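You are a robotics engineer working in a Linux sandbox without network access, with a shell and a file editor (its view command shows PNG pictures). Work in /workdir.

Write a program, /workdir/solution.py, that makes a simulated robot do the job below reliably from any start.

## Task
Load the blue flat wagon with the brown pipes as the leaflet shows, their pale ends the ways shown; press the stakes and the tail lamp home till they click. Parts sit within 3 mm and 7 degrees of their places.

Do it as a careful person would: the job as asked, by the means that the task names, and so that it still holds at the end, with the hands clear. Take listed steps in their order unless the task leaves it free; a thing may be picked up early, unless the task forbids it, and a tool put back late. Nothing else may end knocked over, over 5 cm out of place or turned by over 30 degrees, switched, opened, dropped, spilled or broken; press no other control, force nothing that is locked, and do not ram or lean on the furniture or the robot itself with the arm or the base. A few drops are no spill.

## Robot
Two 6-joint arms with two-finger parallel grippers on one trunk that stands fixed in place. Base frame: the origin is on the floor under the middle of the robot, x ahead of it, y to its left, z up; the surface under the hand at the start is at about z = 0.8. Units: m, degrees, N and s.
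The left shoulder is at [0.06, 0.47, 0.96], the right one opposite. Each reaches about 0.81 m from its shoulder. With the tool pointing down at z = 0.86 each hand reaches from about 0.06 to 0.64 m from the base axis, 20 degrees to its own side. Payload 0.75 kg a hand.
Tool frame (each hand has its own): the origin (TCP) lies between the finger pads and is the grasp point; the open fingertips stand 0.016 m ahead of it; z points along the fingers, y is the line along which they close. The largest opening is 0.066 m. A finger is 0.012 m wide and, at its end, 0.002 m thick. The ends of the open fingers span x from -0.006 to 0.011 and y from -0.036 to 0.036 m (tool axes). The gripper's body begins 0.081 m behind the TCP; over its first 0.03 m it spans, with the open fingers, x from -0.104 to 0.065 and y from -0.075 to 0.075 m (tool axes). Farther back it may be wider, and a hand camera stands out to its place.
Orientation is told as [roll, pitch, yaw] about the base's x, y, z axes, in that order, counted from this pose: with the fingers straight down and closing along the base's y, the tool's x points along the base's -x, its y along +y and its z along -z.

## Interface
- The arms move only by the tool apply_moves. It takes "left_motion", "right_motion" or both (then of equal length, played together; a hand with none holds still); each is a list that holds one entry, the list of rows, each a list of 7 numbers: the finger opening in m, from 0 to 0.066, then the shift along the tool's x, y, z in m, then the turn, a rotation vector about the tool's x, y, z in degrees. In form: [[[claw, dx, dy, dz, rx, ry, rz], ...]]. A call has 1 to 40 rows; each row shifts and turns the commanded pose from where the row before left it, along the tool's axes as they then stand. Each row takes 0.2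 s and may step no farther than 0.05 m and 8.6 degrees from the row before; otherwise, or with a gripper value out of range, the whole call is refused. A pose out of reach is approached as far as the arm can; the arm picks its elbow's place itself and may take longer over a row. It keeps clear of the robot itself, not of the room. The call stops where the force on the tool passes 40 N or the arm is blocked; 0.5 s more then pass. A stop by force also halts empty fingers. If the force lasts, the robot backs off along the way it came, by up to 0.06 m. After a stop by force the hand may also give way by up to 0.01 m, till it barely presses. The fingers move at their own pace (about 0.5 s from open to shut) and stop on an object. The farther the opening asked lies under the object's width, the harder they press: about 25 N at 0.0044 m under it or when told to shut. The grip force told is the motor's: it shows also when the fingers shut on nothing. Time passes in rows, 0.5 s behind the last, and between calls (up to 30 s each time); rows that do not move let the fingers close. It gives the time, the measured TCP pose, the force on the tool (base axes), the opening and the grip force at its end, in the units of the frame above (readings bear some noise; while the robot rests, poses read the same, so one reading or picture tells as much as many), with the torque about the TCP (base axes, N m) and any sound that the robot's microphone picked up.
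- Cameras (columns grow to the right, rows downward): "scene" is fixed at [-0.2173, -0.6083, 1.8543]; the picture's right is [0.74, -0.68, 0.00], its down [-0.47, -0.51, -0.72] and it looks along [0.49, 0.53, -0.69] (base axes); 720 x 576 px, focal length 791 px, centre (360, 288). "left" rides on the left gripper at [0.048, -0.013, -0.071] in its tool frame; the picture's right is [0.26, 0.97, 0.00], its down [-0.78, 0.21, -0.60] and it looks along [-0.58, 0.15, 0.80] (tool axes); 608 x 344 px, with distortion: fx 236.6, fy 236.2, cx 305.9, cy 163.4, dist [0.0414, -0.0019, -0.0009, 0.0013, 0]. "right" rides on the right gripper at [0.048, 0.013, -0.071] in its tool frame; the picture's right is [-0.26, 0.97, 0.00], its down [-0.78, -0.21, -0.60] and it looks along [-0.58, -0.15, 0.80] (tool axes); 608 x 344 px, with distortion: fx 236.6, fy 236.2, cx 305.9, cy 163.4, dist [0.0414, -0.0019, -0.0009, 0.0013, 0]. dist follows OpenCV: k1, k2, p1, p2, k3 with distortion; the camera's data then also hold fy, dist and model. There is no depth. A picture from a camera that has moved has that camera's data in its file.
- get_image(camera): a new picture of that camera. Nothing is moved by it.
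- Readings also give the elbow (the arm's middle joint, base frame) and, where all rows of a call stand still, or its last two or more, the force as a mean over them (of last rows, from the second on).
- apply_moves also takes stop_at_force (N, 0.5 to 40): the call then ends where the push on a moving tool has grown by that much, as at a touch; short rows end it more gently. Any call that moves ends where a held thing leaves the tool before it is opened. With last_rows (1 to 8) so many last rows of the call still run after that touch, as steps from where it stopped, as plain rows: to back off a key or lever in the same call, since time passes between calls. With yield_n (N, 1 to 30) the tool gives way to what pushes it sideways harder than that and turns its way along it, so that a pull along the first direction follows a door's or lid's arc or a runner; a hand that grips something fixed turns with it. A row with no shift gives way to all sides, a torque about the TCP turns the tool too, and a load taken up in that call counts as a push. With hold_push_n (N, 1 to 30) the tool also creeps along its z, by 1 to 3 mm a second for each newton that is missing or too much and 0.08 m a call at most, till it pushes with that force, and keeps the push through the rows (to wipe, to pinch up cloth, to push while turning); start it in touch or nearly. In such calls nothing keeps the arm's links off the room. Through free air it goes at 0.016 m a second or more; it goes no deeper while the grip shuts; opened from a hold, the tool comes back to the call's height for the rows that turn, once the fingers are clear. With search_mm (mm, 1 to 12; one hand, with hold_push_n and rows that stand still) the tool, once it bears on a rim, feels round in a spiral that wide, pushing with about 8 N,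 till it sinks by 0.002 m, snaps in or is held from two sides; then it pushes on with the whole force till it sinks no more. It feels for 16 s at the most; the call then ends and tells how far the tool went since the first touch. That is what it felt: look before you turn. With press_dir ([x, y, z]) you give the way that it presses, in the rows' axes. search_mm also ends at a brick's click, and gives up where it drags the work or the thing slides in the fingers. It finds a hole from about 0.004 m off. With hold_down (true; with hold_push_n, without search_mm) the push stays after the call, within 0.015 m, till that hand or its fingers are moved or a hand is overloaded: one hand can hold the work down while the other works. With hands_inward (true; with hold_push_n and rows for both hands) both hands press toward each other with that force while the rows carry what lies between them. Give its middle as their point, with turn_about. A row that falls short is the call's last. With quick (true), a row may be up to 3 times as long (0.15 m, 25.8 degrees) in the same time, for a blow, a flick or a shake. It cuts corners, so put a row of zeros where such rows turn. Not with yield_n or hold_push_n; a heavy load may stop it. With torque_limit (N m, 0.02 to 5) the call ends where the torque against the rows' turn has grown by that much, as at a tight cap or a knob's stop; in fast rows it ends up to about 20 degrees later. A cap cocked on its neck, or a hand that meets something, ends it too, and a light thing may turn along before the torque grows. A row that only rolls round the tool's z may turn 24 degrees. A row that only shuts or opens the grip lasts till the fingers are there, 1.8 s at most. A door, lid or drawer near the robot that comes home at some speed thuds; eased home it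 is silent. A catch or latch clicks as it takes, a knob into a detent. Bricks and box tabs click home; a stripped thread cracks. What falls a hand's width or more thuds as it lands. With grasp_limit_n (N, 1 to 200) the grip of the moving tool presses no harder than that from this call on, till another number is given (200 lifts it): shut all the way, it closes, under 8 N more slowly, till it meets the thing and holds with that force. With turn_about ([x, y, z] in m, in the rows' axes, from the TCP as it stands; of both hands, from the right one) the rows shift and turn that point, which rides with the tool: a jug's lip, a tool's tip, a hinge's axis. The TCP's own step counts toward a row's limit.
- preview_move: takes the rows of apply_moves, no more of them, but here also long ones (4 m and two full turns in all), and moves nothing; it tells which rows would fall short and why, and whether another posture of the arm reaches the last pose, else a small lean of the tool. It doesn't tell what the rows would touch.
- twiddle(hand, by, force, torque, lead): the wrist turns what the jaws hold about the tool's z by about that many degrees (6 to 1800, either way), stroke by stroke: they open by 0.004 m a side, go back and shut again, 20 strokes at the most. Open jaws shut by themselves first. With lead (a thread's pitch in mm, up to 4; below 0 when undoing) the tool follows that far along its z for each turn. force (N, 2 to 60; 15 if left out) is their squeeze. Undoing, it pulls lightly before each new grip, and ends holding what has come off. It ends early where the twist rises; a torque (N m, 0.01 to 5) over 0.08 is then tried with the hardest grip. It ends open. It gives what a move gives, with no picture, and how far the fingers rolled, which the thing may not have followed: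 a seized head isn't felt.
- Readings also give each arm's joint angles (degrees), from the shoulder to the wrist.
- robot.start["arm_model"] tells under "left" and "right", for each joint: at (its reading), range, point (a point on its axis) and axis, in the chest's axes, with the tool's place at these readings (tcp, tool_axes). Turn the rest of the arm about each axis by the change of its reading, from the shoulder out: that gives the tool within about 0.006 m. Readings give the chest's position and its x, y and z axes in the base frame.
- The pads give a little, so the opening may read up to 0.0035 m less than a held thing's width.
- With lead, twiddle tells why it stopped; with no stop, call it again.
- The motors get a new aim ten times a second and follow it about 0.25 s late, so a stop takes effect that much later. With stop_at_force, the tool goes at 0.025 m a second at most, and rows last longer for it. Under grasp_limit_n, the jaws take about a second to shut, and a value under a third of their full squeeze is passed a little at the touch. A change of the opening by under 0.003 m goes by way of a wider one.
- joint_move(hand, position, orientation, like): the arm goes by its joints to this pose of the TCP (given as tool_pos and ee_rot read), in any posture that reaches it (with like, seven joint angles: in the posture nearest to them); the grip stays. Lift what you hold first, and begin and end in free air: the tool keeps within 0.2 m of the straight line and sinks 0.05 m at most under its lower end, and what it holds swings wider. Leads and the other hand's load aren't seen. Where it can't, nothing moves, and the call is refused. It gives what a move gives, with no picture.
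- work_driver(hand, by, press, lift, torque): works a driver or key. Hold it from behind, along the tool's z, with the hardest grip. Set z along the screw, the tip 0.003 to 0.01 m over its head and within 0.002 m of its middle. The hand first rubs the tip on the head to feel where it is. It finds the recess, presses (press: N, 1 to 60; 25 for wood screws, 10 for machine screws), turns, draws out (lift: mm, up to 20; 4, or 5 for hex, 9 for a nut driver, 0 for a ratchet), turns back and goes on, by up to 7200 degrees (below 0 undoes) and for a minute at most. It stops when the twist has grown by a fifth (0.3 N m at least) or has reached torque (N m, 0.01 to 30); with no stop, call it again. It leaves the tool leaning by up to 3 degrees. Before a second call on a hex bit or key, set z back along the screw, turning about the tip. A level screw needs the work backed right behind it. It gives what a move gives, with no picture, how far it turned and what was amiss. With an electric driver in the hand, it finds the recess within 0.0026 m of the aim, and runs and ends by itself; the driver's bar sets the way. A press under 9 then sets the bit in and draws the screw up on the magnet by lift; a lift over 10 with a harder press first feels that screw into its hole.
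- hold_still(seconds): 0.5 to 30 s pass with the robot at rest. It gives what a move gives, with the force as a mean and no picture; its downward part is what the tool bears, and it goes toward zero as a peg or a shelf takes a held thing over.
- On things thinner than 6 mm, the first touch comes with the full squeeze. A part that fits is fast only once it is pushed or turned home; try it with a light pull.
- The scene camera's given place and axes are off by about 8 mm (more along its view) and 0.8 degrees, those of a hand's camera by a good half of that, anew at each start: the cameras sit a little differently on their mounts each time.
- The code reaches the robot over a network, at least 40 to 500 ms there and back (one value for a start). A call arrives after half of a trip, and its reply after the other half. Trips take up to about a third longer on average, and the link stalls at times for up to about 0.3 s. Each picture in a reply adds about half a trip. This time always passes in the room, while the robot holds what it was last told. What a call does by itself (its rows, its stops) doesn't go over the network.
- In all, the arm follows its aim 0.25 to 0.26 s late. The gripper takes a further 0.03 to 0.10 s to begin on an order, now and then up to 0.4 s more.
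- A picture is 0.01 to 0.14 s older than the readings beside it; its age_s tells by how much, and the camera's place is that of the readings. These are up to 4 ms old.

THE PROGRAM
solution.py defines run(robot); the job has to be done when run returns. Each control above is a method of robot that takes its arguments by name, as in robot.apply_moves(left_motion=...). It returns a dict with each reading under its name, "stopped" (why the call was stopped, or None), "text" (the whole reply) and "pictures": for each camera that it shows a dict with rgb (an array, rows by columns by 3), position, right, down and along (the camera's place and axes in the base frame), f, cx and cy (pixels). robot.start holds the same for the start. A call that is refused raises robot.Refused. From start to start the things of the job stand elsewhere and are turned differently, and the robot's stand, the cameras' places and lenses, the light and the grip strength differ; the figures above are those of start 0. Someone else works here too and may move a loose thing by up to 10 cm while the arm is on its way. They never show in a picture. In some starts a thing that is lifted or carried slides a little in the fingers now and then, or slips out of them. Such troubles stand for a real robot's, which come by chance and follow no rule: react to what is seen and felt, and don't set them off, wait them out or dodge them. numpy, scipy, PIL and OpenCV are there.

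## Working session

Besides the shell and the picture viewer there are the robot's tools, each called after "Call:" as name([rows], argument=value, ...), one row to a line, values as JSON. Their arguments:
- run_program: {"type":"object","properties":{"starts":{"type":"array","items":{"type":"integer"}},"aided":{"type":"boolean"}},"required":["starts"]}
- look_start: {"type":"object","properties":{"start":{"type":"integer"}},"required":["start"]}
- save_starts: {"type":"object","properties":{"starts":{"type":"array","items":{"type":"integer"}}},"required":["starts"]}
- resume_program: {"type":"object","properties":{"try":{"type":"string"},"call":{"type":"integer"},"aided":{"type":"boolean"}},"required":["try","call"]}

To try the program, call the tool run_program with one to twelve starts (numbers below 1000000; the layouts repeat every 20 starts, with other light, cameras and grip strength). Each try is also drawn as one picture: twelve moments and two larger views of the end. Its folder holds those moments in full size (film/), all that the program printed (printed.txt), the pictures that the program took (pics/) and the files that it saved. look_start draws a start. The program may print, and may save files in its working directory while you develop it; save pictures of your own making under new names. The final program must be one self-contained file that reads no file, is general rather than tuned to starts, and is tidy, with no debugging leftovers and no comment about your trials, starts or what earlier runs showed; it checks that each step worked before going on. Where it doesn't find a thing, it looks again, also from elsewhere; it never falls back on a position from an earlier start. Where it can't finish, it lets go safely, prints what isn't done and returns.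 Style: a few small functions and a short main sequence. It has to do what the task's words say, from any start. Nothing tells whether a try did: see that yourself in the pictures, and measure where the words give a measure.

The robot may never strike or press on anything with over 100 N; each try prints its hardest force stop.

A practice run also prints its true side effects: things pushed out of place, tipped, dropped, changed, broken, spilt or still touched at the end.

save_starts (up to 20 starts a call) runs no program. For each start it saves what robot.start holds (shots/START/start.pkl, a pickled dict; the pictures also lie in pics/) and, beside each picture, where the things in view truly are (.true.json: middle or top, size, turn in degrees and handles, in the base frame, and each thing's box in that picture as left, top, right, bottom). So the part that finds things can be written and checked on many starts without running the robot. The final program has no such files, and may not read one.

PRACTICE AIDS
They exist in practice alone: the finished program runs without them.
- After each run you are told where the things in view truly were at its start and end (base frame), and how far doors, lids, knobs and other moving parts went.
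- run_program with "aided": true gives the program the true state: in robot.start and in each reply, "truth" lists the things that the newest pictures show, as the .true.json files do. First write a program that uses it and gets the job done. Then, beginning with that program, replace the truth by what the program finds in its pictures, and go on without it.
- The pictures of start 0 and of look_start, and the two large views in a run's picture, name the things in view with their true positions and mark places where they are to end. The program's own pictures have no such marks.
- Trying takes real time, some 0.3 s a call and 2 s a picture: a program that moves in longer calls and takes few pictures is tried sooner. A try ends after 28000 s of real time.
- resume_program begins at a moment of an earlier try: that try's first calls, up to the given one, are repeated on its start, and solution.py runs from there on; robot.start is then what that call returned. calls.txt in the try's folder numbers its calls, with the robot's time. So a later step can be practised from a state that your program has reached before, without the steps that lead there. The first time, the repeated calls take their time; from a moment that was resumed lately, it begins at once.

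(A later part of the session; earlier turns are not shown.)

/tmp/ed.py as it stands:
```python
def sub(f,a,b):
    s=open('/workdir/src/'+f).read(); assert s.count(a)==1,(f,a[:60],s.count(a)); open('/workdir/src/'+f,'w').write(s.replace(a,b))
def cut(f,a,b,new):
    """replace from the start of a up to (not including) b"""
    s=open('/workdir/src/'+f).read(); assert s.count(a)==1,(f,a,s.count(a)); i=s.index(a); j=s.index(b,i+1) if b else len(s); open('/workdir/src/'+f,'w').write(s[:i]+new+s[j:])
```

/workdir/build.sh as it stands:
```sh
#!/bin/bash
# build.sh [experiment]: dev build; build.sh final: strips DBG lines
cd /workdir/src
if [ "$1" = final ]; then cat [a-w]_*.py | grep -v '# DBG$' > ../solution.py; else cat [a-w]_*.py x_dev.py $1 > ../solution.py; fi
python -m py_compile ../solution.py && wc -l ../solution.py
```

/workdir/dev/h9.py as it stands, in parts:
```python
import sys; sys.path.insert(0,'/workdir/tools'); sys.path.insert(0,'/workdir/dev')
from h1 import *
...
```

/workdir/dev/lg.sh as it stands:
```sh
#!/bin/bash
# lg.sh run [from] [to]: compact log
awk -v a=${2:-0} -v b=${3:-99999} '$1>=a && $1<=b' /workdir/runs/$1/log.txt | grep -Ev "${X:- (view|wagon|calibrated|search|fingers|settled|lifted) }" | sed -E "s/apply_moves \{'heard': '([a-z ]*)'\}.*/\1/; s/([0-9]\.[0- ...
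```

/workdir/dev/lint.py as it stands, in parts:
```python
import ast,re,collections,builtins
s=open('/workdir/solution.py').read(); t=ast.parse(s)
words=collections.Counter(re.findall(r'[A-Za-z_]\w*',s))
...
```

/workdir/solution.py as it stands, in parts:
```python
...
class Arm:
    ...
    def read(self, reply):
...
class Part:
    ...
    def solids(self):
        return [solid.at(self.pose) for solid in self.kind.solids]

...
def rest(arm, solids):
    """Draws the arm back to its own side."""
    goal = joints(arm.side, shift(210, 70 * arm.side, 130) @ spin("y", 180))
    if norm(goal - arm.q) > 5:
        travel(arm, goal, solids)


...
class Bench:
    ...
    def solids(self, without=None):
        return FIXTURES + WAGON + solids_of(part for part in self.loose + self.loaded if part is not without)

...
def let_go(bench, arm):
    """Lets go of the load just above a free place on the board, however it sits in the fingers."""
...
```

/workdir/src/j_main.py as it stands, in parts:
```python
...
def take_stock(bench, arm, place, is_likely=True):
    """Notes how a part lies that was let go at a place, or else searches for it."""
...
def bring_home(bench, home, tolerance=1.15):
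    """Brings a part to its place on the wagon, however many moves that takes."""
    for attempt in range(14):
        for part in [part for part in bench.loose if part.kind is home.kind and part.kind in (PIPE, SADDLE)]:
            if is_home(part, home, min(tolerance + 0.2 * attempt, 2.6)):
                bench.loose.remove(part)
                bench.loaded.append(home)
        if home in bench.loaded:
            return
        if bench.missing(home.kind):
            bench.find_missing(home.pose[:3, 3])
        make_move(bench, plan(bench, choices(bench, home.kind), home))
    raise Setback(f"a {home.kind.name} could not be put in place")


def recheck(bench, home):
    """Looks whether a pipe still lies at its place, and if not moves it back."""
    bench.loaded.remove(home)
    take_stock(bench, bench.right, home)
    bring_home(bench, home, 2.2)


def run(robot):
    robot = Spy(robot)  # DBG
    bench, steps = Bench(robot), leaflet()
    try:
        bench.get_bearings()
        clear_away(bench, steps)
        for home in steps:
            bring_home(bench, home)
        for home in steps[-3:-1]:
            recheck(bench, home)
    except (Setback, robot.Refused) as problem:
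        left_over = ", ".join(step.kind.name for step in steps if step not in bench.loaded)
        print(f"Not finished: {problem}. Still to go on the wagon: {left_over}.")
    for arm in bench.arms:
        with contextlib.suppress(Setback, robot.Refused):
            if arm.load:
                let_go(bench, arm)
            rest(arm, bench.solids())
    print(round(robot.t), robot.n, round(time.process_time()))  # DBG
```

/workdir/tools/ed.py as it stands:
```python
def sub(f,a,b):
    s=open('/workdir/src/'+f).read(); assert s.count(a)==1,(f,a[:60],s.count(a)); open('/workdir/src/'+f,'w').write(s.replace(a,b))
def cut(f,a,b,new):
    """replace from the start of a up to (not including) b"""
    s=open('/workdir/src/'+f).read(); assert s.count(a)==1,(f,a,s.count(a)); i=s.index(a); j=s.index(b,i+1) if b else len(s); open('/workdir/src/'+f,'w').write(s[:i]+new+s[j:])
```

View /tmp/a.png

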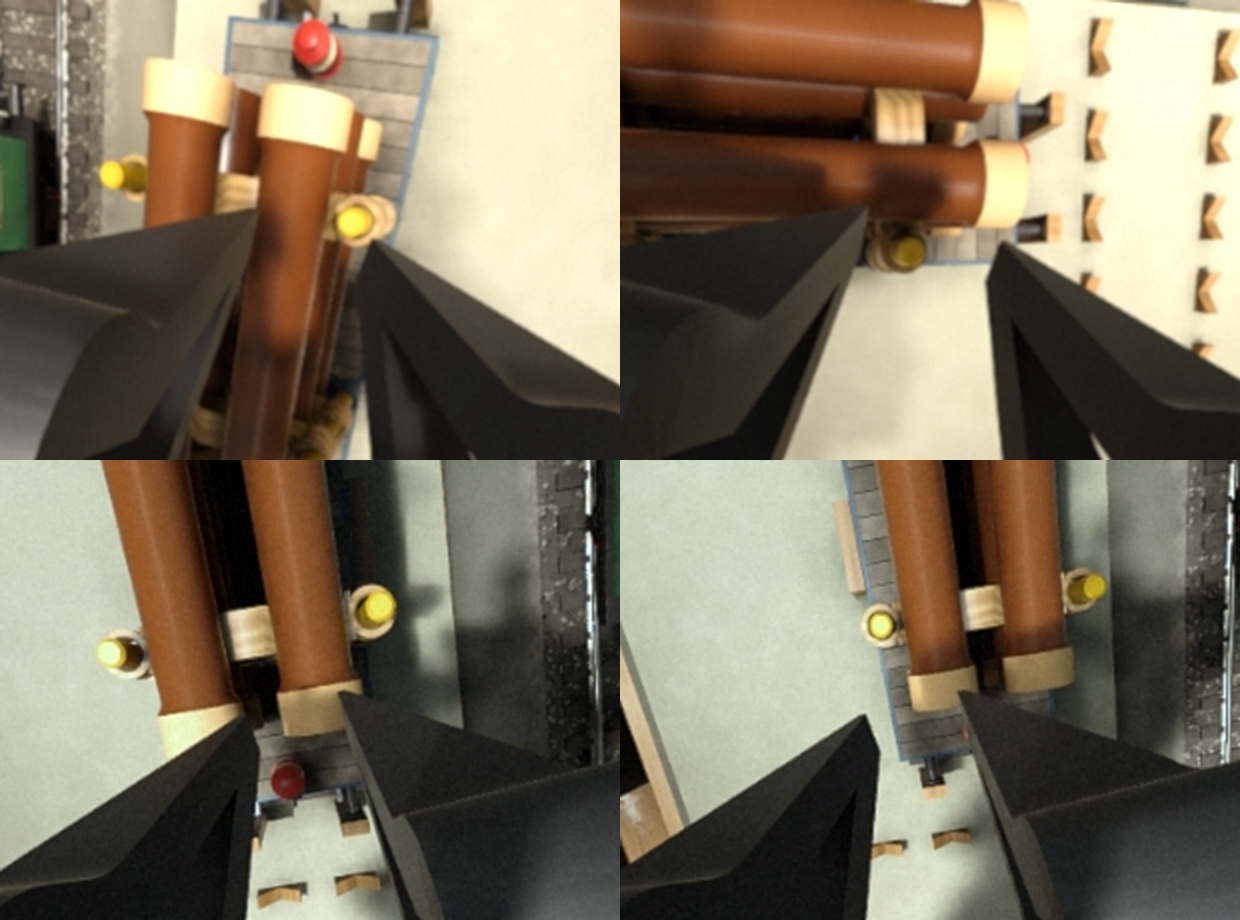

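```bash
cd /workdir; cat > /tmp/s.py <<'E'
import re, numpy as np
# layer0 (+19,-19), layer1, layer2 true y in mm; then stakes/saddles y's
T={260:([94,95,96,96,94,96],[53,53,137,137,53,53,137]),261:([95,93,95,94,94,96],[137,137,53,53,53,137,53,137]),
262:([144,145,145,144,148,147],[103,187,187,104,104,188,187,103]),263:([95,96,None,94,97,96],[137,138,54,53,137]),
264:([96,95,95,95,95,95],[54,137,138,54,53,137,137,53]),265:([97,94,94,95,96,94],[54,138,138,54,53,54,138,137]),
266:([94,94,95,94,96,96],[137,137,53,53,53,53,137,137]),267:([96,95,95,94,94,95],[53,136,53,137,53,137,53,137]),
268:([195,194,194,196,194,193],[236,236,153,152,153,152,237]),269:([95,95,95,96,96,94],[53,137,53,137,53,137]),
270:([95,95,93,94,95,96],[137,53,53,137,137,53,53]),271:([93,94,94,95,94,93],[52,137,136,52,136,52,52])}
rows=[]
for r,(ys,ref) in T.items():
    ref=np.array(ref,float); lo,hi=ref[ref<ref.min()+10],ref[ref>ref.min()+10]; y0=(lo.mean()+hi.mean())/2
    cur=None; M={}; lamp=False; after=[]
    for l in open(f'runs/047_start{r}/log.txt'):
        w=l.split()
        n=[float(x) for x in re.findall(r'-?\d+\.\d+',l)]
        if w[2]=='plan':
            if w[3]=='lamp' and w[7]=='True': lamp=True
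            if w[3]=='pipe' and w[7]=='True': cur=(round((n[9]-67.6)/26.6),n[7]>0)
            else: cur=None
        if w[2]=='inspect' and w[4]=='pipe':
            if cur and not lamp: M.setdefault(cur,[]).append((n[1],w[3][0]))
            elif lamp: after.append((n[1],w[3][0]))
    out=[]
    for i,y in enumerate(ys):
        k=(i//2,i%2==0); m=M.get(k,[])
        out.append(f"{'?' if y is None else round(y-y0,1)}:"+'/'.join(f'{a:.1f}{b}' for a,b in m))
        if y is not None and m and i<4: rows.append((y-y0,m[-1][0],i//2))
    print(r,' | '.join(out),' after', ' '.join(f'{a:.1f}{b}' for a,b in after))
rows=np.array(rows)
for L in (0,1):
    s=rows[rows[:,2]==L]; print(L,'true mean',s[:,0].mean().round(2),'sd',s[:,0].std().round(2),'err',(s[:,1]-s[:,0]).mean().round(2),(s[:,1]-s[:,0]).std().round(2))
E
python /tmp/s.py
```

```text
260 -1.0:-1.3l | 0.0:-3.8r/0.3l | 1.0:0.8l | 1.0:0.3l | -1.0:-1.0l | 1.0:1.1l  after -1.2l 1.2l
261 0.0:-0.1l | -2.0:-1.3l | 0.0:-1.8l/-0.1l | -1.0:3.3l/-0.4l | -1.0:-1.1r | 1.0:-3.2l/0.7l  after -0.3l 1.0l
262 -1.4:-1.6l/-1.2l | -0.4:-0.5l | -0.4:-0.7l | -1.4:-1.3l | 2.6:-2.5l/1.6l | 1.6:2.8l/-0.0l  after 2.7l 4.3l 1.6l 2.6l 1.5l
263 -0.4:-1.9l/-0.4l | 0.6:0.3l | ?:-1.2l | -1.4:-0.7r | 1.6:-0.0r | 0.6:1.7r/-2.5l/0.9l  after 1.6r 0.6r
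264 0.6:0.8l | -0.4:-0.3l | -0.4:-1.9l/0.1l | -0.4:-2.5l/-0.3l | -0.4:-1.1r | -0.4:-3.4l/-0.1l  after -0.3l -0.5l
265 1.2:1.0l | -1.8:-1.1l | -1.8:1.8l/-0.9l | -0.8:1.5l/0.5l | 0.2:0.5r | -1.8:-1.2r  after 0.8r -0.4r
266 -1.0:1.8l/-1.0l | -1.0:-0.8l | 0.0:-0.6l | -1.0:-1.0l | 1.0:0.4r | 1.0:1.3r  after 1.2l 1.1l
267 1.1:1.1l | 0.1:0.3l | 0.1:0.1l | -0.9:-1.3l | -0.9:-0.3l | 0.1:0.6r  after -0.0l 1.1l
268 0.6:2.3l/-2.7l/0.4l | -0.4:1.6l/-0.2l | -0.4:-0.5l | 1.6:1.3l | -0.4:0.0l | -1.4:2.1l/-0.7l  after 0.2l -1.0l
269 0.0:0.5l | 0.0:0.1l | 0.0:-0.7l | 1.0:0.3r | 1.0:0.3r | -1.0:-3.9r/-1.3l  after 0.4l -0.8l
270 0.0:0.2l | 0.0:0.1l | -2.0:-2.1l/-1.3l | -1.0:-0.9l | 0.0:-0.0r | 1.0:-4.3r/-2.3l/-2.4l/1.1l  after 0.2r 1.0r
271 -1.2:-1.3l | -0.2:-0.4l | -0.2:-0.6l | 0.8:0.4l | -0.2:1.8l/1.6l | -1.2:3.4l/1.7l  after 0.1l 2.4l -0.9l
0 true mean -0.28 sd 0.82 err 0.09 0.26
1 true mean -0.32 sd 0.93 err -0.0 0.53
```

```bash
cd /workdir; X=" (local|before|gripped|lifted) " W=160 dev/lg.sh 047_start262 480 527; for r in 260 261 263 264 265 266 267 268 269 270 271; do echo -n "$r "; grep "plan lamp" runs/047_start$r/log.txt | tail -1 | cut -d' ' -f5-8; done
```

```text
480 view left [-24.57 -40.11 272.11] [-.23 -.16 -.96]
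480 inspect left pipe [.17 -.02 .76] [-.01 0 -.54] .63 .84
480 plan lamp left plain 8 False [1.5 0 0] [-150.99 304.83 11.54] [-170 -8 12] [-0 1 0]
482 view left [-154.25 -5.63 241.68] [-.29 -.19 -.94]
482 spot 0 50
485 view left [-191.39 304.29 178.72] [.6 .02 -.8]
492 came 3 [-.61 -.7 .72] [-1.77 .41 .49]
496 lower [10 -.5] [-.67 1.33 -1.3] [-.2 -.3 5.9]
501 view left [-179.32 -2.95 163.22] [.31 -.18 -.93]
501 inspect left lamp [-1.47 1.41 .08] [-.23 -.03 -0] .76 1
501 plan lamp right plain 4.07 True [.86 0 1.67] [-171.47 -6.59 12.08] [0 -99 64.4] [-0 1 0]
505 view right [-249.12 -117.15 100.82] [.61 .76 -.2]
512 came 4 [.53 -.67 -.66] [.53 -.67 -.66]
516 view right [-56.77 -145.99 113.8] [.76 .62 -.21]
516 inhand [-.82 .23 .11] .65 44.8 24.1 slid [-.81 .19 .18] .65 44.89 24.19
517 lower [18.1] [.79 .42 19.21] [6.5 7.8 -.7]
518 view right [-59.26 -144.27 107.95] [.77 .61 -.2]
518 inhand [-.98 .59 .31] .64 44.13 23.43 slid [-1.22 1.19 2] .66 45.53 24.83
519 lower [15.1 3.1] [.79 1 5.79] [-.2 -.9 5.4]
520 lower [-1] [1.02 .57 .26] [-.8 -1.7 3.6]
521 reply snap
521 lower [-4] [1.77 .16 -.51] [-1.3 -.9 6.7]
527 view left [9.32 -45.37 273.8] [-.03 .23 -.97]
527 inspect left pipe [-1.02 2.74 .45] [-.38 0 .31] .7 1
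527 plan pipe left plain 4.01 True [-1.37 0 3.76] [19 2.74 120.8] [19 0 120.8] [-0 1 -0]
260 right plain 1.98 True
261 right plain 1.97 True
263 right plain 1.52 True
264 right plain 2.01 True
265 right plain 1.80 True
266 right plain 1.92 True
267 right plain 1.94 True
268 right plain 6.24 True
269 right plain 3.87 True
270 right plain 2.56 True
271 right plain 4.03 True
```

```bash
cd /workdir; for r in 261 263 265 266; do echo "== $r"; grep -nE "came|gripped|before|plan|found" runs/047_start$r/log.txt | cut -d: -f2- | awk '{l[NR]=$0} END{for(i=1;i<=NR;i++){split(l[i],w," "); if(w[3]=="gripped" && (w[4]<3)){for(j=i-3;j<=i+3;j++)print substr(l[j],1,150)} else if (w[3]=="came"){split(l[i+1],v," "); if(v[3]!="gripped"){for(j=i-2;j<=i+3;j++)print substr(l[j],1,150)}}}}'; done
```

```text
== 261
== 263
429 965 plan lamp left plain 5.20 False [1.50 0.00 0.00] [-128.62 266.03 13.21] [-170.00 -8.00 12.00] [-0.00 1.00 0.00]
434 978 before lamp [0.67 0.18 -0.04] 0.49 1.00
440 986 came 3 [0.24 -1.14 0.77] [0.24 -1.14 0.77]
441 988 gripped 0.00 [-0.34 1.34 -0.77] [2.10 -2.70 -0.60]
452 1011 found lamp [-149.19 326.20 11.80] [0.01 0.01 1.00] 0.00 1.07 0.72 1.00
452 1011 plan lamp left plain 6.75 False [1.33 0.00 -0.90] [-149.19 326.20 11.80] [-170.00 -8.00 12.00] [-0.00 1.00 0.00]
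457 1023 before lamp [1.17 1.16 -0.02] 0.69 1.00
== 265
== 266
383 1039 plan lamp left plain 5.66 False [1.50 0.00 0.00] [-142.85 284.93 12.96] [-128.00 -36.00 12.00] [-0.00 1.00 0.00]
389 1062 before lamp [0.30 0.19 0.02] 0.54 1.00
392 1069 came 0 [0.17 0.24 -0.75] [0.17 0.24 -0.75]
393 1071 gripped 0.00 [-1.19 -0.88 -0.12] [1.20 0.00 1.40]
404 1102 found lamp [-133.70 336.91 12.32] [-0.00 0.00 1.00] 0.00 1.06 0.75 1.00
404 1102 plan lamp left plain 7.27 False [1.33 0.00 -0.90] [-133.70 336.91 12.32] [-170.00 -8.00 12.00] [-0.00 1.00 0.00]
409 1121 before lamp [0.66 0.69 -0.05] 0.71 1.00
```

```bash
cd /workdir; for r in 260 269; do echo "== $r"; n=$(grep -n "left the tool" runs/047_start$r/log.txt | cut -d: -f1); for k in $n; do sed -n "$((k-7)),$((k+14))p" runs/047_start$r/log.txt | grep -Ev " (view|local|before) " | cut -c1-150; echo; done; done
```

```text
== 260
56 133 tow left 19.38 4.49 14.89 [1.17 31.98]
56 133 plan saddle left askew 25.10 False [-39.08 -4.14 6.25] [76.23 18.43 6.15] [-156.00 20.00 6.00] [0.59 -0.78 -0.23]
59 173 spot 0 222
65 187 came 1 [-0.09 0.14 -0.94] [-0.09 0.14 -0.94]
66 190 reply apply_moves {'stopped': 'stopped in row 3 (left hand): the held thing left the tool; the commanded pose is now the measured one', 'stoppe
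70 195 SETBACK the left arm was stopped (stopped in row 3 (left hand): the held thing left the tool; the commanded pose is now the measured one)
79 219 rolls [91.49 21.90 20.78 83.98] [0.59 0.40 0.39 0.56]
79 219 found saddle [67.06 22.90 6.43] [-0.49 0.87 0.00] 0.04 0.90 0.59 0.92
79 219 pinch left 1000.00 0.00 [-42.11 -90.01 0.05 -44.21 13.18] 19.97 -1.68 9.03
79 219 pinch right 35.75 9.72 [-40.70 119.17 -19.33 -33.36 15.35] 22.06 -25.82 -8.31
79 219 tow right 34.27 6.90 27.37 [0.26 -9.00]
79 219 tow right 24.44 7.59 16.85 [4.73 -7.66]
79 219 tow right 20.33 7.77 12.55 [7.92 -4.27]
79 219 tow right 17.77 10.53 7.24 [9.45 -15.32]
79 219 plan saddle right towed 25.77 False [-41.69 3.03 12.21] [52.41 -82.35 6.60] [61.86 -97.67 6.60] [-0.55 0.63 -0.55]

56 133 plan saddle left askew 25.10 False [-39.08 -4.14 6.25] [76.23 18.43 6.15] [-156.00 20.00 6.00] [0.59 -0.78 -0.23]
59 173 spot 0 222
65 187 came 1 [-0.09 0.14 -0.94] [-0.09 0.14 -0.94]
66 190 reply apply_moves {'stopped': 'stopped in row 3 (left hand): the held thing left the tool; the commanded pose is now the measured one', 'stoppe
70 195 SETBACK the left arm was stopped (stopped in row 3 (left hand): the held thing left the tool; the commanded pose is now the measured one)
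79 219 rolls [91.49 21.90 20.78 83.98] [0.59 0.40 0.39 0.56]
79 219 found saddle [67.06 22.90 6.43] [-0.49 0.87 0.00] 0.04 0.90 0.59 0.92
79 219 pinch left 1000.00 0.00 [-42.11 -90.01 0.05 -44.21 13.18] 19.97 -1.68 9.03
79 219 pinch right 35.75 9.72 [-40.70 119.17 -19.33 -33.36 15.35] 22.06 -25.82 -8.31
79 219 tow right 34.27 6.90 27.37 [0.26 -9.00]
79 219 tow right 24.44 7.59 16.85 [4.73 -7.66]
79 219 tow right 20.33 7.77 12.55 [7.92 -4.27]
79 219 tow right 17.77 10.53 7.24 [9.45 -15.32]
79 219 plan saddle right towed 25.77 False [-41.69 3.03 12.21] [52.41 -82.35 6.60] [61.86 -97.67 6.60] [-0.55 0.63 -0.55]
79 219 pinch left 25.23 11.56 [-47.97 162.72 14.57 14.40 16.63] 24.68 -41.68 -0.56

== 269
230 546 inspect left saddle [-0.43 -0.33 -0.08] [-0.00 -0.15 -0.04] 0.62 0.83
230 546 plan pipe right plain 4.45 True [-66.00 0.00 -0.00] [-67.74 -225.48 16.98] [19.00 0.00 94.20] [0.00 1.00 0.00]
239 567 came 2 [0.23 -0.61 -0.60] [0.23 -0.61 -0.60]
240 568 gripped 21.30 [-0.98 2.25 2.79] [-1.80 -3.50 -0.80]
241 570 lifted 21.30 [1.00 -1.50 -2.70]
242 573 reply apply_moves {'stopped': 'stopped in row 13 (right hand): the held thing left the tool; the commanded pose is now the measured one', 'sto
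246 577 SETBACK the right arm was stopped (stopped in row 13 (right hand): the held thing left the tool; the commanded pose is now the measured one)
256 601 propped pipe [-0.22 0.13 -0.61 1.88 -3.15 -0.63] 8.18 7.28
256 601 found pipe [-46.14 -150.11 14.68] [0.02 -1.00 0.08] 0.00 0.93 0.57 0.63
256 601 plan pipe left plain 7.11 True [0.00 0.00 4.00] [-46.14 -150.11 14.68] [19.00 0.00 94.20] [-0.00 1.00 -0.00]
265 625 came 2 [-0.01 0.45 -0.97] [-0.01 0.45 -0.97]
266 627 gripped 21.30 [0.22 0.05 0.59] [2.60 -8.30 -0.50]
266 627 way out [-19.74 -3.77 0.00 -0.00 -0.00 4.54] 1.18 148.23 [6.52 10.89 11.89 18.00 18.00 18.00] [2.18 9.43 6.33 12.98 12.86 15.00]
267 633 lifted 21.30 [-0.10 0.80 -2.30]

230 546 plan pipe right plain 4.45 True [-66.00 0.00 -0.00] [-67.74 -225.48 16.98] [19.00 0.00 94.20] [0.00 1.00 0.00]
239 567 came 2 [0.23 -0.61 -0.60] [0.23 -0.61 -0.60]
240 568 gripped 21.30 [-0.98 2.25 2.79] [-1.80 -3.50 -0.80]
241 570 lifted 21.30 [1.00 -1.50 -2.70]
242 573 reply apply_moves {'stopped': 'stopped in row 13 (right hand): the held thing left the tool; the commanded pose is now the measured one', 'sto
246 577 SETBACK the right arm was stopped (stopped in row 13 (right hand): the held thing left the tool; the commanded pose is now the measured one)
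256 601 propped pipe [-0.22 0.13 -0.61 1.88 -3.15 -0.63] 8.18 7.28
256 601 found pipe [-46.14 -150.11 14.68] [0.02 -1.00 0.08] 0.00 0.93 0.57 0.63
256 601 plan pipe left plain 7.11 True [0.00 0.00 4.00] [-46.14 -150.11 14.68] [19.00 0.00 94.20] [-0.00 1.00 -0.00]
265 625 came 2 [-0.01 0.45 -0.97] [-0.01 0.45 -0.97]
266 627 gripped 21.30 [0.22 0.05 0.59] [2.60 -8.30 -0.50]
266 627 way out [-19.74 -3.77 0.00 -0.00 -0.00 4.54] 1.18 148.23 [6.52 10.89 11.89 18.00 18.00 18.00] [2.18 9.43 6.33 12.98 12.86 15.00]
267 633 lifted 21.30 [-0.10 0.80 -2.30]

279 659 inspect left pipe [-0.90 -0.65 0.02] [-0.40 -0.00 0.16] 0.75 0.61
279 659 plan pipe right plain 4.06 True [-0.00 0.00 0.00] [-20.63 -224.96 17.04] [-19.00 0.00 94.20] [-0.00 1.00 -0.00]
288 680 came 2 [-0.08 -0.51 -0.55] [-0.08 -0.51 -0.55]
289 682 gripped 21.10 [0.59 1.32 0.65] [-1.30 -0.90 3.00]
290 683 lifted 21.10 [-0.80 -0.30 -2.60]
291 687 reply apply_moves {'stopped': 'stopped in row 15 (right hand): the held thing left the tool; the commanded pose is now the measured one', 'sto
295 692 SETBACK the right arm was stopped (stopped in row 15 (right hand): the held thing left the tool; the commanded pose is now the measured one)
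305 718 found pipe [-33.83 -219.22 15.81] [0.27 -0.96 -0.01] 0.00 0.92 0.71 0.53
305 718 plan pipe right plain 4.06 True [0.00 0.00 0.00] [-33.83 -219.22 15.81] [-19.00 0.00 94.20] [0.00 1.00 0.00]
313 740 came 2 [0.26 -0.85 0.55] [0.26 -0.85 0.55]
314 741 gripped 20.80 [-0.76 1.03 -0.92] [-4.60 -6.70 1.10]
315 743 lifted 20.80 [-0.70 -0.40 -2.80]
318 757 inhand [-0.82 4.73 2.17] 0.46 29.57 10.37 slid [-5.01 6.38 2.45] 0.50 33.75 13.35

279 659 plan pipe right plain 4.06 True [-0.00 0.00 0.00] [-20.63 -224.96 17.04] [-19.00 0.00 94.20] [-0.00 1.00 -0.00]
288 680 came 2 [-0.08 -0.51 -0.55] [-0.08 -0.51 -0.55]
289 682 gripped 21.10 [0.59 1.32 0.65] [-1.30 -0.90 3.00]
290 683 lifted 21.10 [-0.80 -0.30 -2.60]
291 687 reply apply_moves {'stopped': 'stopped in row 15 (right hand): the held thing left the tool; the commanded pose is now the measured one', 'sto
295 692 SETBACK the right arm was stopped (stopped in row 15 (right hand): the held thing left the tool; the commanded pose is now the measured one)
305 718 found pipe [-33.83 -219.22 15.81] [0.27 -0.96 -0.01] 0.00 0.92 0.71 0.53
305 718 plan pipe right plain 4.06 True [0.00 0.00 0.00] [-33.83 -219.22 15.81] [-19.00 0.00 94.20] [0.00 1.00 0.00]
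313 740 came 2 [0.26 -0.85 0.55] [0.26 -0.85 0.55]
314 741 gripped 20.80 [-0.76 1.03 -0.92] [-4.60 -6.70 1.10]
315 743 lifted 20.80 [-0.70 -0.40 -2.80]
318 757 inhand [-0.82 4.73 2.17] 0.46 29.57 10.37 slid [-5.01 6.38 2.45] 0.50 33.75 13.35
```

```bash
cd /workdir; X=" (view|wagon|calibrated|search|fingers|settled|local|pinch|rolls|spot|inhand|lower|before|came|lifted|gripped|tow) " W=150 dev/lg.sh 047_start260 50 260 | head -60
```

```text
56 found stake [-142.31 91.58 39.23] [-0 -0 1] 0 1.04 .57 1
56 propped stake [.13 .58 .2 -0 .43 -1.12] 7.56 7.56
56 found stake [-142.47 184.56 40.46] [.01 -.03 1] 0 .99 .51 1
56 found stake [-142.54 229.66 39.87] [0 0 1] 0 .97 .54 1
56 found stake [-142.08 137.52 40.74] [0 -0 1] 0 .95 .53 1
56 found pipe [-68.14 -224.59 16.76] [0 -1 -0] 0 .86 .72 .94
56 found pipe [-21.06 -224.69 16.98] [0 -1 0] 0 .85 .7 .96
56 found pipe [-114.88 -224.62 17.12] [0 -1 -.01] 0 .81 .67 .93
56 found pipe [26.08 -224.78 16.87] [0 -1 0] 0 .8 .68 1
56 found pipe [73.25 -224.54 16.75] [0 -1 -.01] 0 .75 .63 1
56 found pipe [-161.91 -225.33 16.88] [-0 -1 -.01] 0 .7 .63 1
56 propped saddle [.02 .06 .63 -4.19 -2 .23] 4.53 3.93
56 found saddle [76.23 18.43 6.15] [-.47 .88 0] .14 .94 .56 1
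56 propped saddle [.11 .05 .29 -5.02 .43 .02] 8.46 7.86
56 found saddle [-95.82 -112.76 6.17] [1 -.02 -.01] 5.46 .91 .61 1
56 found saddle [52.41 -82.35 6.6] [-.03 1 -0] .13 .87 .53 1
56 propped saddle [.07 -0 .23 -3.4 -.36 -0] 4.86 4.56
56 found saddle [-142.53 -55.59 6.67] [1 .1 0] .32 .82 .55 1
56 found lamp [-131.05 342.73 11.97] [-0 -0 1] 0 1.06 .58 1
56 plan saddle left askew 25.1 False [-39.08 -4.14 6.25] [76.23 18.43 6.15] [-156 20 6] [.59 -.78 -.23]
66 reply apply_moves {'stopped': 'stopped in row 3 (left hand): the held thing left the tool; the commanded pose is now the measured one', 'stopped in
70 SETBACK the left arm was stopped (stopped in row 3 (left hand): the held thing left the tool; the commanded pose is now the measured one)
79 found saddle [67.06 22.9 6.43] [-.49 .87 0] .04 .9 .59 .92
79 plan saddle right towed 25.77 False [-41.69 3.03 12.21] [52.41 -82.35 6.6] [61.86 -97.67 6.6] [-.55 .63 -.55]
79 plan saddle left askew 31.39 False [-39.66 -5.52 6.08] [67.06 22.9 6.43] [-156 20 6] [-.66 .7 .25]
90 way out [19.69 18.99 0 -0 0 13.37] 211.53 4147.51 [3.07 -.32 -3.48 -1.56 1.06 4.13] [-23.68 -16.93 -9.94 -9.94 -6.2 4.55]
94 SETBACK the saddle could only be drawn aside
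102 found saddle [76.36 30.25 6.67] [-.77 .64 0] .19 .96 .59 .85
102 plan saddle left askew 11.45 False [-41.42 .26 8.13] [76.36 30.25 6.67] [-156 20 6] [.07 1 .01]
114 way out [2.68 1.5 0 0 0 -2.82] 9.62 18.68 [4.17 2.35 .4 2.64 5.47 5.81] [6.48 8.59 10.73 4.8 2.23 3.95]
115 route 3 .12
123 inspect left saddle [2.09 .25 -.72] [-2.14 -1.3 .33] .68 1
123 plan stake left plain .29 True [-0 0 0] [-142.54 229.66 39.87] [-38 -42 92] [-0 1 0]
139 reply snap
142 plan stake left plain 1.19 True [0 0 -0] [-142.47 184.56 40.46] [38 -42 92] [-0 1 0]
165 reply snap
168 plan stake left plain .6 True [-0 0 0] [-142.08 137.52 40.74] [38 42 92] [-0 1 0]
183 reply snap
186 plan stake left plain .1 True [0 0 0] [-142.31 91.58 39.23] [-38 42 92] [-0 1 0]
201 reply snap
204 plan pipe right plain 12.69 False [14 0 -3.46] [26.08 -224.78 16.87] [-19 0 67.6] [0 1 0]
204 route 3 .13
223 slide -.53 [.2 -.53 .81] [4.2 6.7 -.1]
224 slide -.53 [.18 -.44 .68] [6.9 9.5 .6]
227 route 4 .18
230 inspect right pipe [.22 -2.57 -.04] [.03 0 .11] .76 .5
230 plan pipe left plain 3.42 True [12 0 0] [-19 -2.57 67.6] [19 0 67.6] [-0 1 -0]
251 inspect left pipe [-.63 -1.28 .34] [-.06 0 .42] .69 1
251 plan pipe right plain 6.86 True [14 0 -3.46] [73.25 -224.54 16.75] [-19 0 67.6] [0 1 0]
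```

```bash
cd /workdir; cp -r src old/src_047; python - <<'E'
import sys
sys.path.insert(0,'/workdir/tools')
from ed import *
sub('j_main.py','''    """Brings a part to its place on the wagon, however many moves that takes."""
    for attempt in range(14):''','''    """Brings a part to its place on the wagon; returns how many moves that took."""
    for moves in range(14):''')
sub('j_main.py','min(tolerance + 0.2 * attempt, 2.6)','min(tolerance + 0.2 * moves, 2.5)')
sub('j_main.py','''        if home in bench.loaded:
            return
''','''        if home in bench.loaded:
            return moves
''')
cut('j_main.py','def recheck(bench, home):','def run(robot):','''def recheck(bench, pipes):
    """Looks whether two pipes still lie at their places; moving one back may shift the other."""
    for turn, home in zip(range(5), itertools.cycle(pipes)):
        bench.loaded.remove(home)
        take_stock(bench, bench.right, home)
        if bring_home(bench, home, 1.8) == 0 and turn > 0:
            return


def stand_clear(bench, arm):
    """Puts down what a hand may still hold, and draws it back."""
    with contextlib.suppress(Setback, arm.robot.Refused):
        if arm.load:
            let_go(bench, arm)
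        rest(arm, bench.solids())


''')
cut('j_main.py','        for home in steps[-3:-1]:','    print(round(robot.t)','''        recheck(bench, steps[-3:-1])
        print("The wagon is loaded.")
    except (Setback, robot.Refused) as problem:
        left_over = ", ".join(step.kind.name for step in steps if step not in bench.loaded)
        print(f"Not finished: {problem}. Still to go on the wagon: {left_over}.")
    for arm in bench.arms:
        stand_clear(bench, arm)
''')
E
./build.sh final; python dev/lint.py; tail -62 solution.py; grep -nE "note\(|DBG|Spy|pickle|open\(" solution.py; awk 'length>120' solution.py | wc -l; python - <<'E'
import re
s=open('/workdir/solution.py').read()
print(len(re.findall(r'\n\n\n\n',s)), s.endswith('\n'), repr(s[-40:]))
E
```

```text
2036 ../solution.py
dups [] unused []
undefined glide {'touching', 'step'}
undefined lower {'touching', 'step'}
clean
    """Makes a move and finds out how things lie after it."""
    arm, target, went_well = move.arm, move.target, True
    try:
        carry(bench, move)
    except Setback as setback:
        report(setback)
        went_well = False
    is_near = norm((arm.tool() - target.pose)[:2, 3]) < 90
    if is_fast(move):
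        bench.loaded.append(target)
    elif went_well or is_near and target.is_on_wagon() and bench.missing(target.kind):
        take_stock(bench, arm, target, went_well)
    else:
        bench.find_missing(arm.tool()[:3, 3])


def bring_home(bench, home, tolerance=1.15):
    """Brings a part to its place on the wagon; returns how many moves that took."""
    for moves in range(14):
        for part in [part for part in bench.loose if part.kind is home.kind and part.kind in (PIPE, SADDLE)]:
            if is_home(part, home, min(tolerance + 0.2 * moves, 2.5)):
                bench.loose.remove(part)
                bench.loaded.append(home)
        if home in bench.loaded:
            return moves
        if bench.missing(home.kind):
            bench.find_missing(home.pose[:3, 3])
        make_move(bench, plan(bench, choices(bench, home.kind), home))
    raise Setback(f"a {home.kind.name} could not be put in place")


def recheck(bench, pipes):
    """Looks whether two pipes still lie at their places; moving one back may shift the other."""
    for turn, home in zip(range(5), itertools.cycle(pipes)):
        bench.loaded.remove(home)
        take_stock(bench, bench.right, home)
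        if bring_home(bench, home, 1.8) == 0 and turn > 0:
            return


def stand_clear(bench, arm):
    """Puts down what a hand may still hold, and draws it back."""
    with contextlib.suppress(Setback, arm.robot.Refused):
        if arm.load:
            let_go(bench, arm)
        rest(arm, bench.solids())


def run(robot):
    bench, steps = Bench(robot), leaflet()
    try:
        bench.get_bearings()
        clear_away(bench, steps)
        for home in steps:
            bring_home(bench, home)
        recheck(bench, steps[-3:-1])
        print("The wagon is loaded.")
    except (Setback, robot.Refused) as problem:
        left_over = ", ".join(step.kind.name for step in steps if step not in bench.loaded)
        print(f"Not finished: {problem}. Still to go on the wagon: {left_over}.")
    for arm in bench.arms:
        stand_clear(bench, arm)
0
2 True 'h.arms:\n        stand_clear(bench, arm)\n'
```

```bash
cd /workdir; python - <<'E'
import re,glob
s=open('solution.py').read()
for m in re.finditer(r'\n\n\n\n',s): print(repr(s[m.start()-60:m.end()+60]))
E
tail -c 60 src/f_motion.py | od -c | tail -4; head -c 30 src/g_bench.py | od -c | head -2;  tail -c 30 src/d_scene.py | od -c | tail -3; head -c 30 src/e_parts.py | od -c | head -2
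```

```text
'rn best if best.support > 60 and best.share > 0.35 else None\n\n\n\n# ----------------------------------------------------------'
'5:\n                arm.calibrate(view, fit)\n    return views\n\n\n\n# ----------------------------------------------------------'
0000020   a   r   m   .   c   a   l   i   b   r   a   t   e   (   v   i
0000040   e   w   ,       f   i   t   )  \n                   r   e   t
0000060   u   r   n       v   i   e   w   s  \n  \n  \n
0000074
0000000  \n   #       -   -   -   -   -   -   -   -   -   -   -   -   -
0000020   -   -   -   -   -   -   -   -   -   -   -   -   -   -
0000000   b   e   s   t   .   s   h   a   r   e       >       0   .   3
0000020   5       e   l   s   e       N   o   n   e  \n  \n  \n
0000036
0000000  \n   #       -   -   -   -   -   -   -   -   -   -   -   -   -
0000020   -   -   -   -   -   -   -   -   -   -   -   -   -   -
```

```bash
cd /workdir; sed -i '1{/^$/d}' src/g_bench.py src/e_parts.py; ./build.sh final; python dev/lint.py; python - <<'E'
import re
s=open('/workdir/solution.py').read()
print(len(re.findall(r'\n\n\n\n',s)), len(re.findall(r'[^\n]\n\n(def|class|# ---)',s)))
E
cp solution.py old/solution_048_final.py
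```

```text
2034 ../solution.py
dups [] unused []
undefined glide {'touching', 'step'}
undefined lower {'touching', 'step'}
clean
0 4
```

```bash
cd /workdir; python - <<'E'
import re
s=open('/workdir/solution.py').read()
for m in re.finditer(r'[^\n]\n\n(def|class|# ---)',s): print(repr(s[m.start()-70:m.end()+30]))
E
```

```text
'aps[colour], pixels) / 255, weights + weight\n    return total / weights\n\n# ---------------------------------'
'--------------------------------------------------- moving among things\n\ndef clearance(arm, q, solids, ope'
'        return Part(target.kind, inv(wagon) @ fit.pose)\n    return None\n\n# ---------------------------------'
'--------------------------------------------------------------- the job\n\ndef is_in_line(part, home):\n    "'
```

```bash
cd /workdir; echo >> src/b_vision.py; echo >> src/i_handle.py; ./build.sh final; python dev/lint.py | tail -1; python - <<'E'
import re
s=open('/workdir/solution.py').read()
print(len(re.findall(r'\n\n\n\n',s)), len(re.findall(r'[^\n]\n\n(# ---)',s)))
E
cp solution.py old/solution_048_final.py
```

```text
2036 ../solution.py
clean
0 0
```

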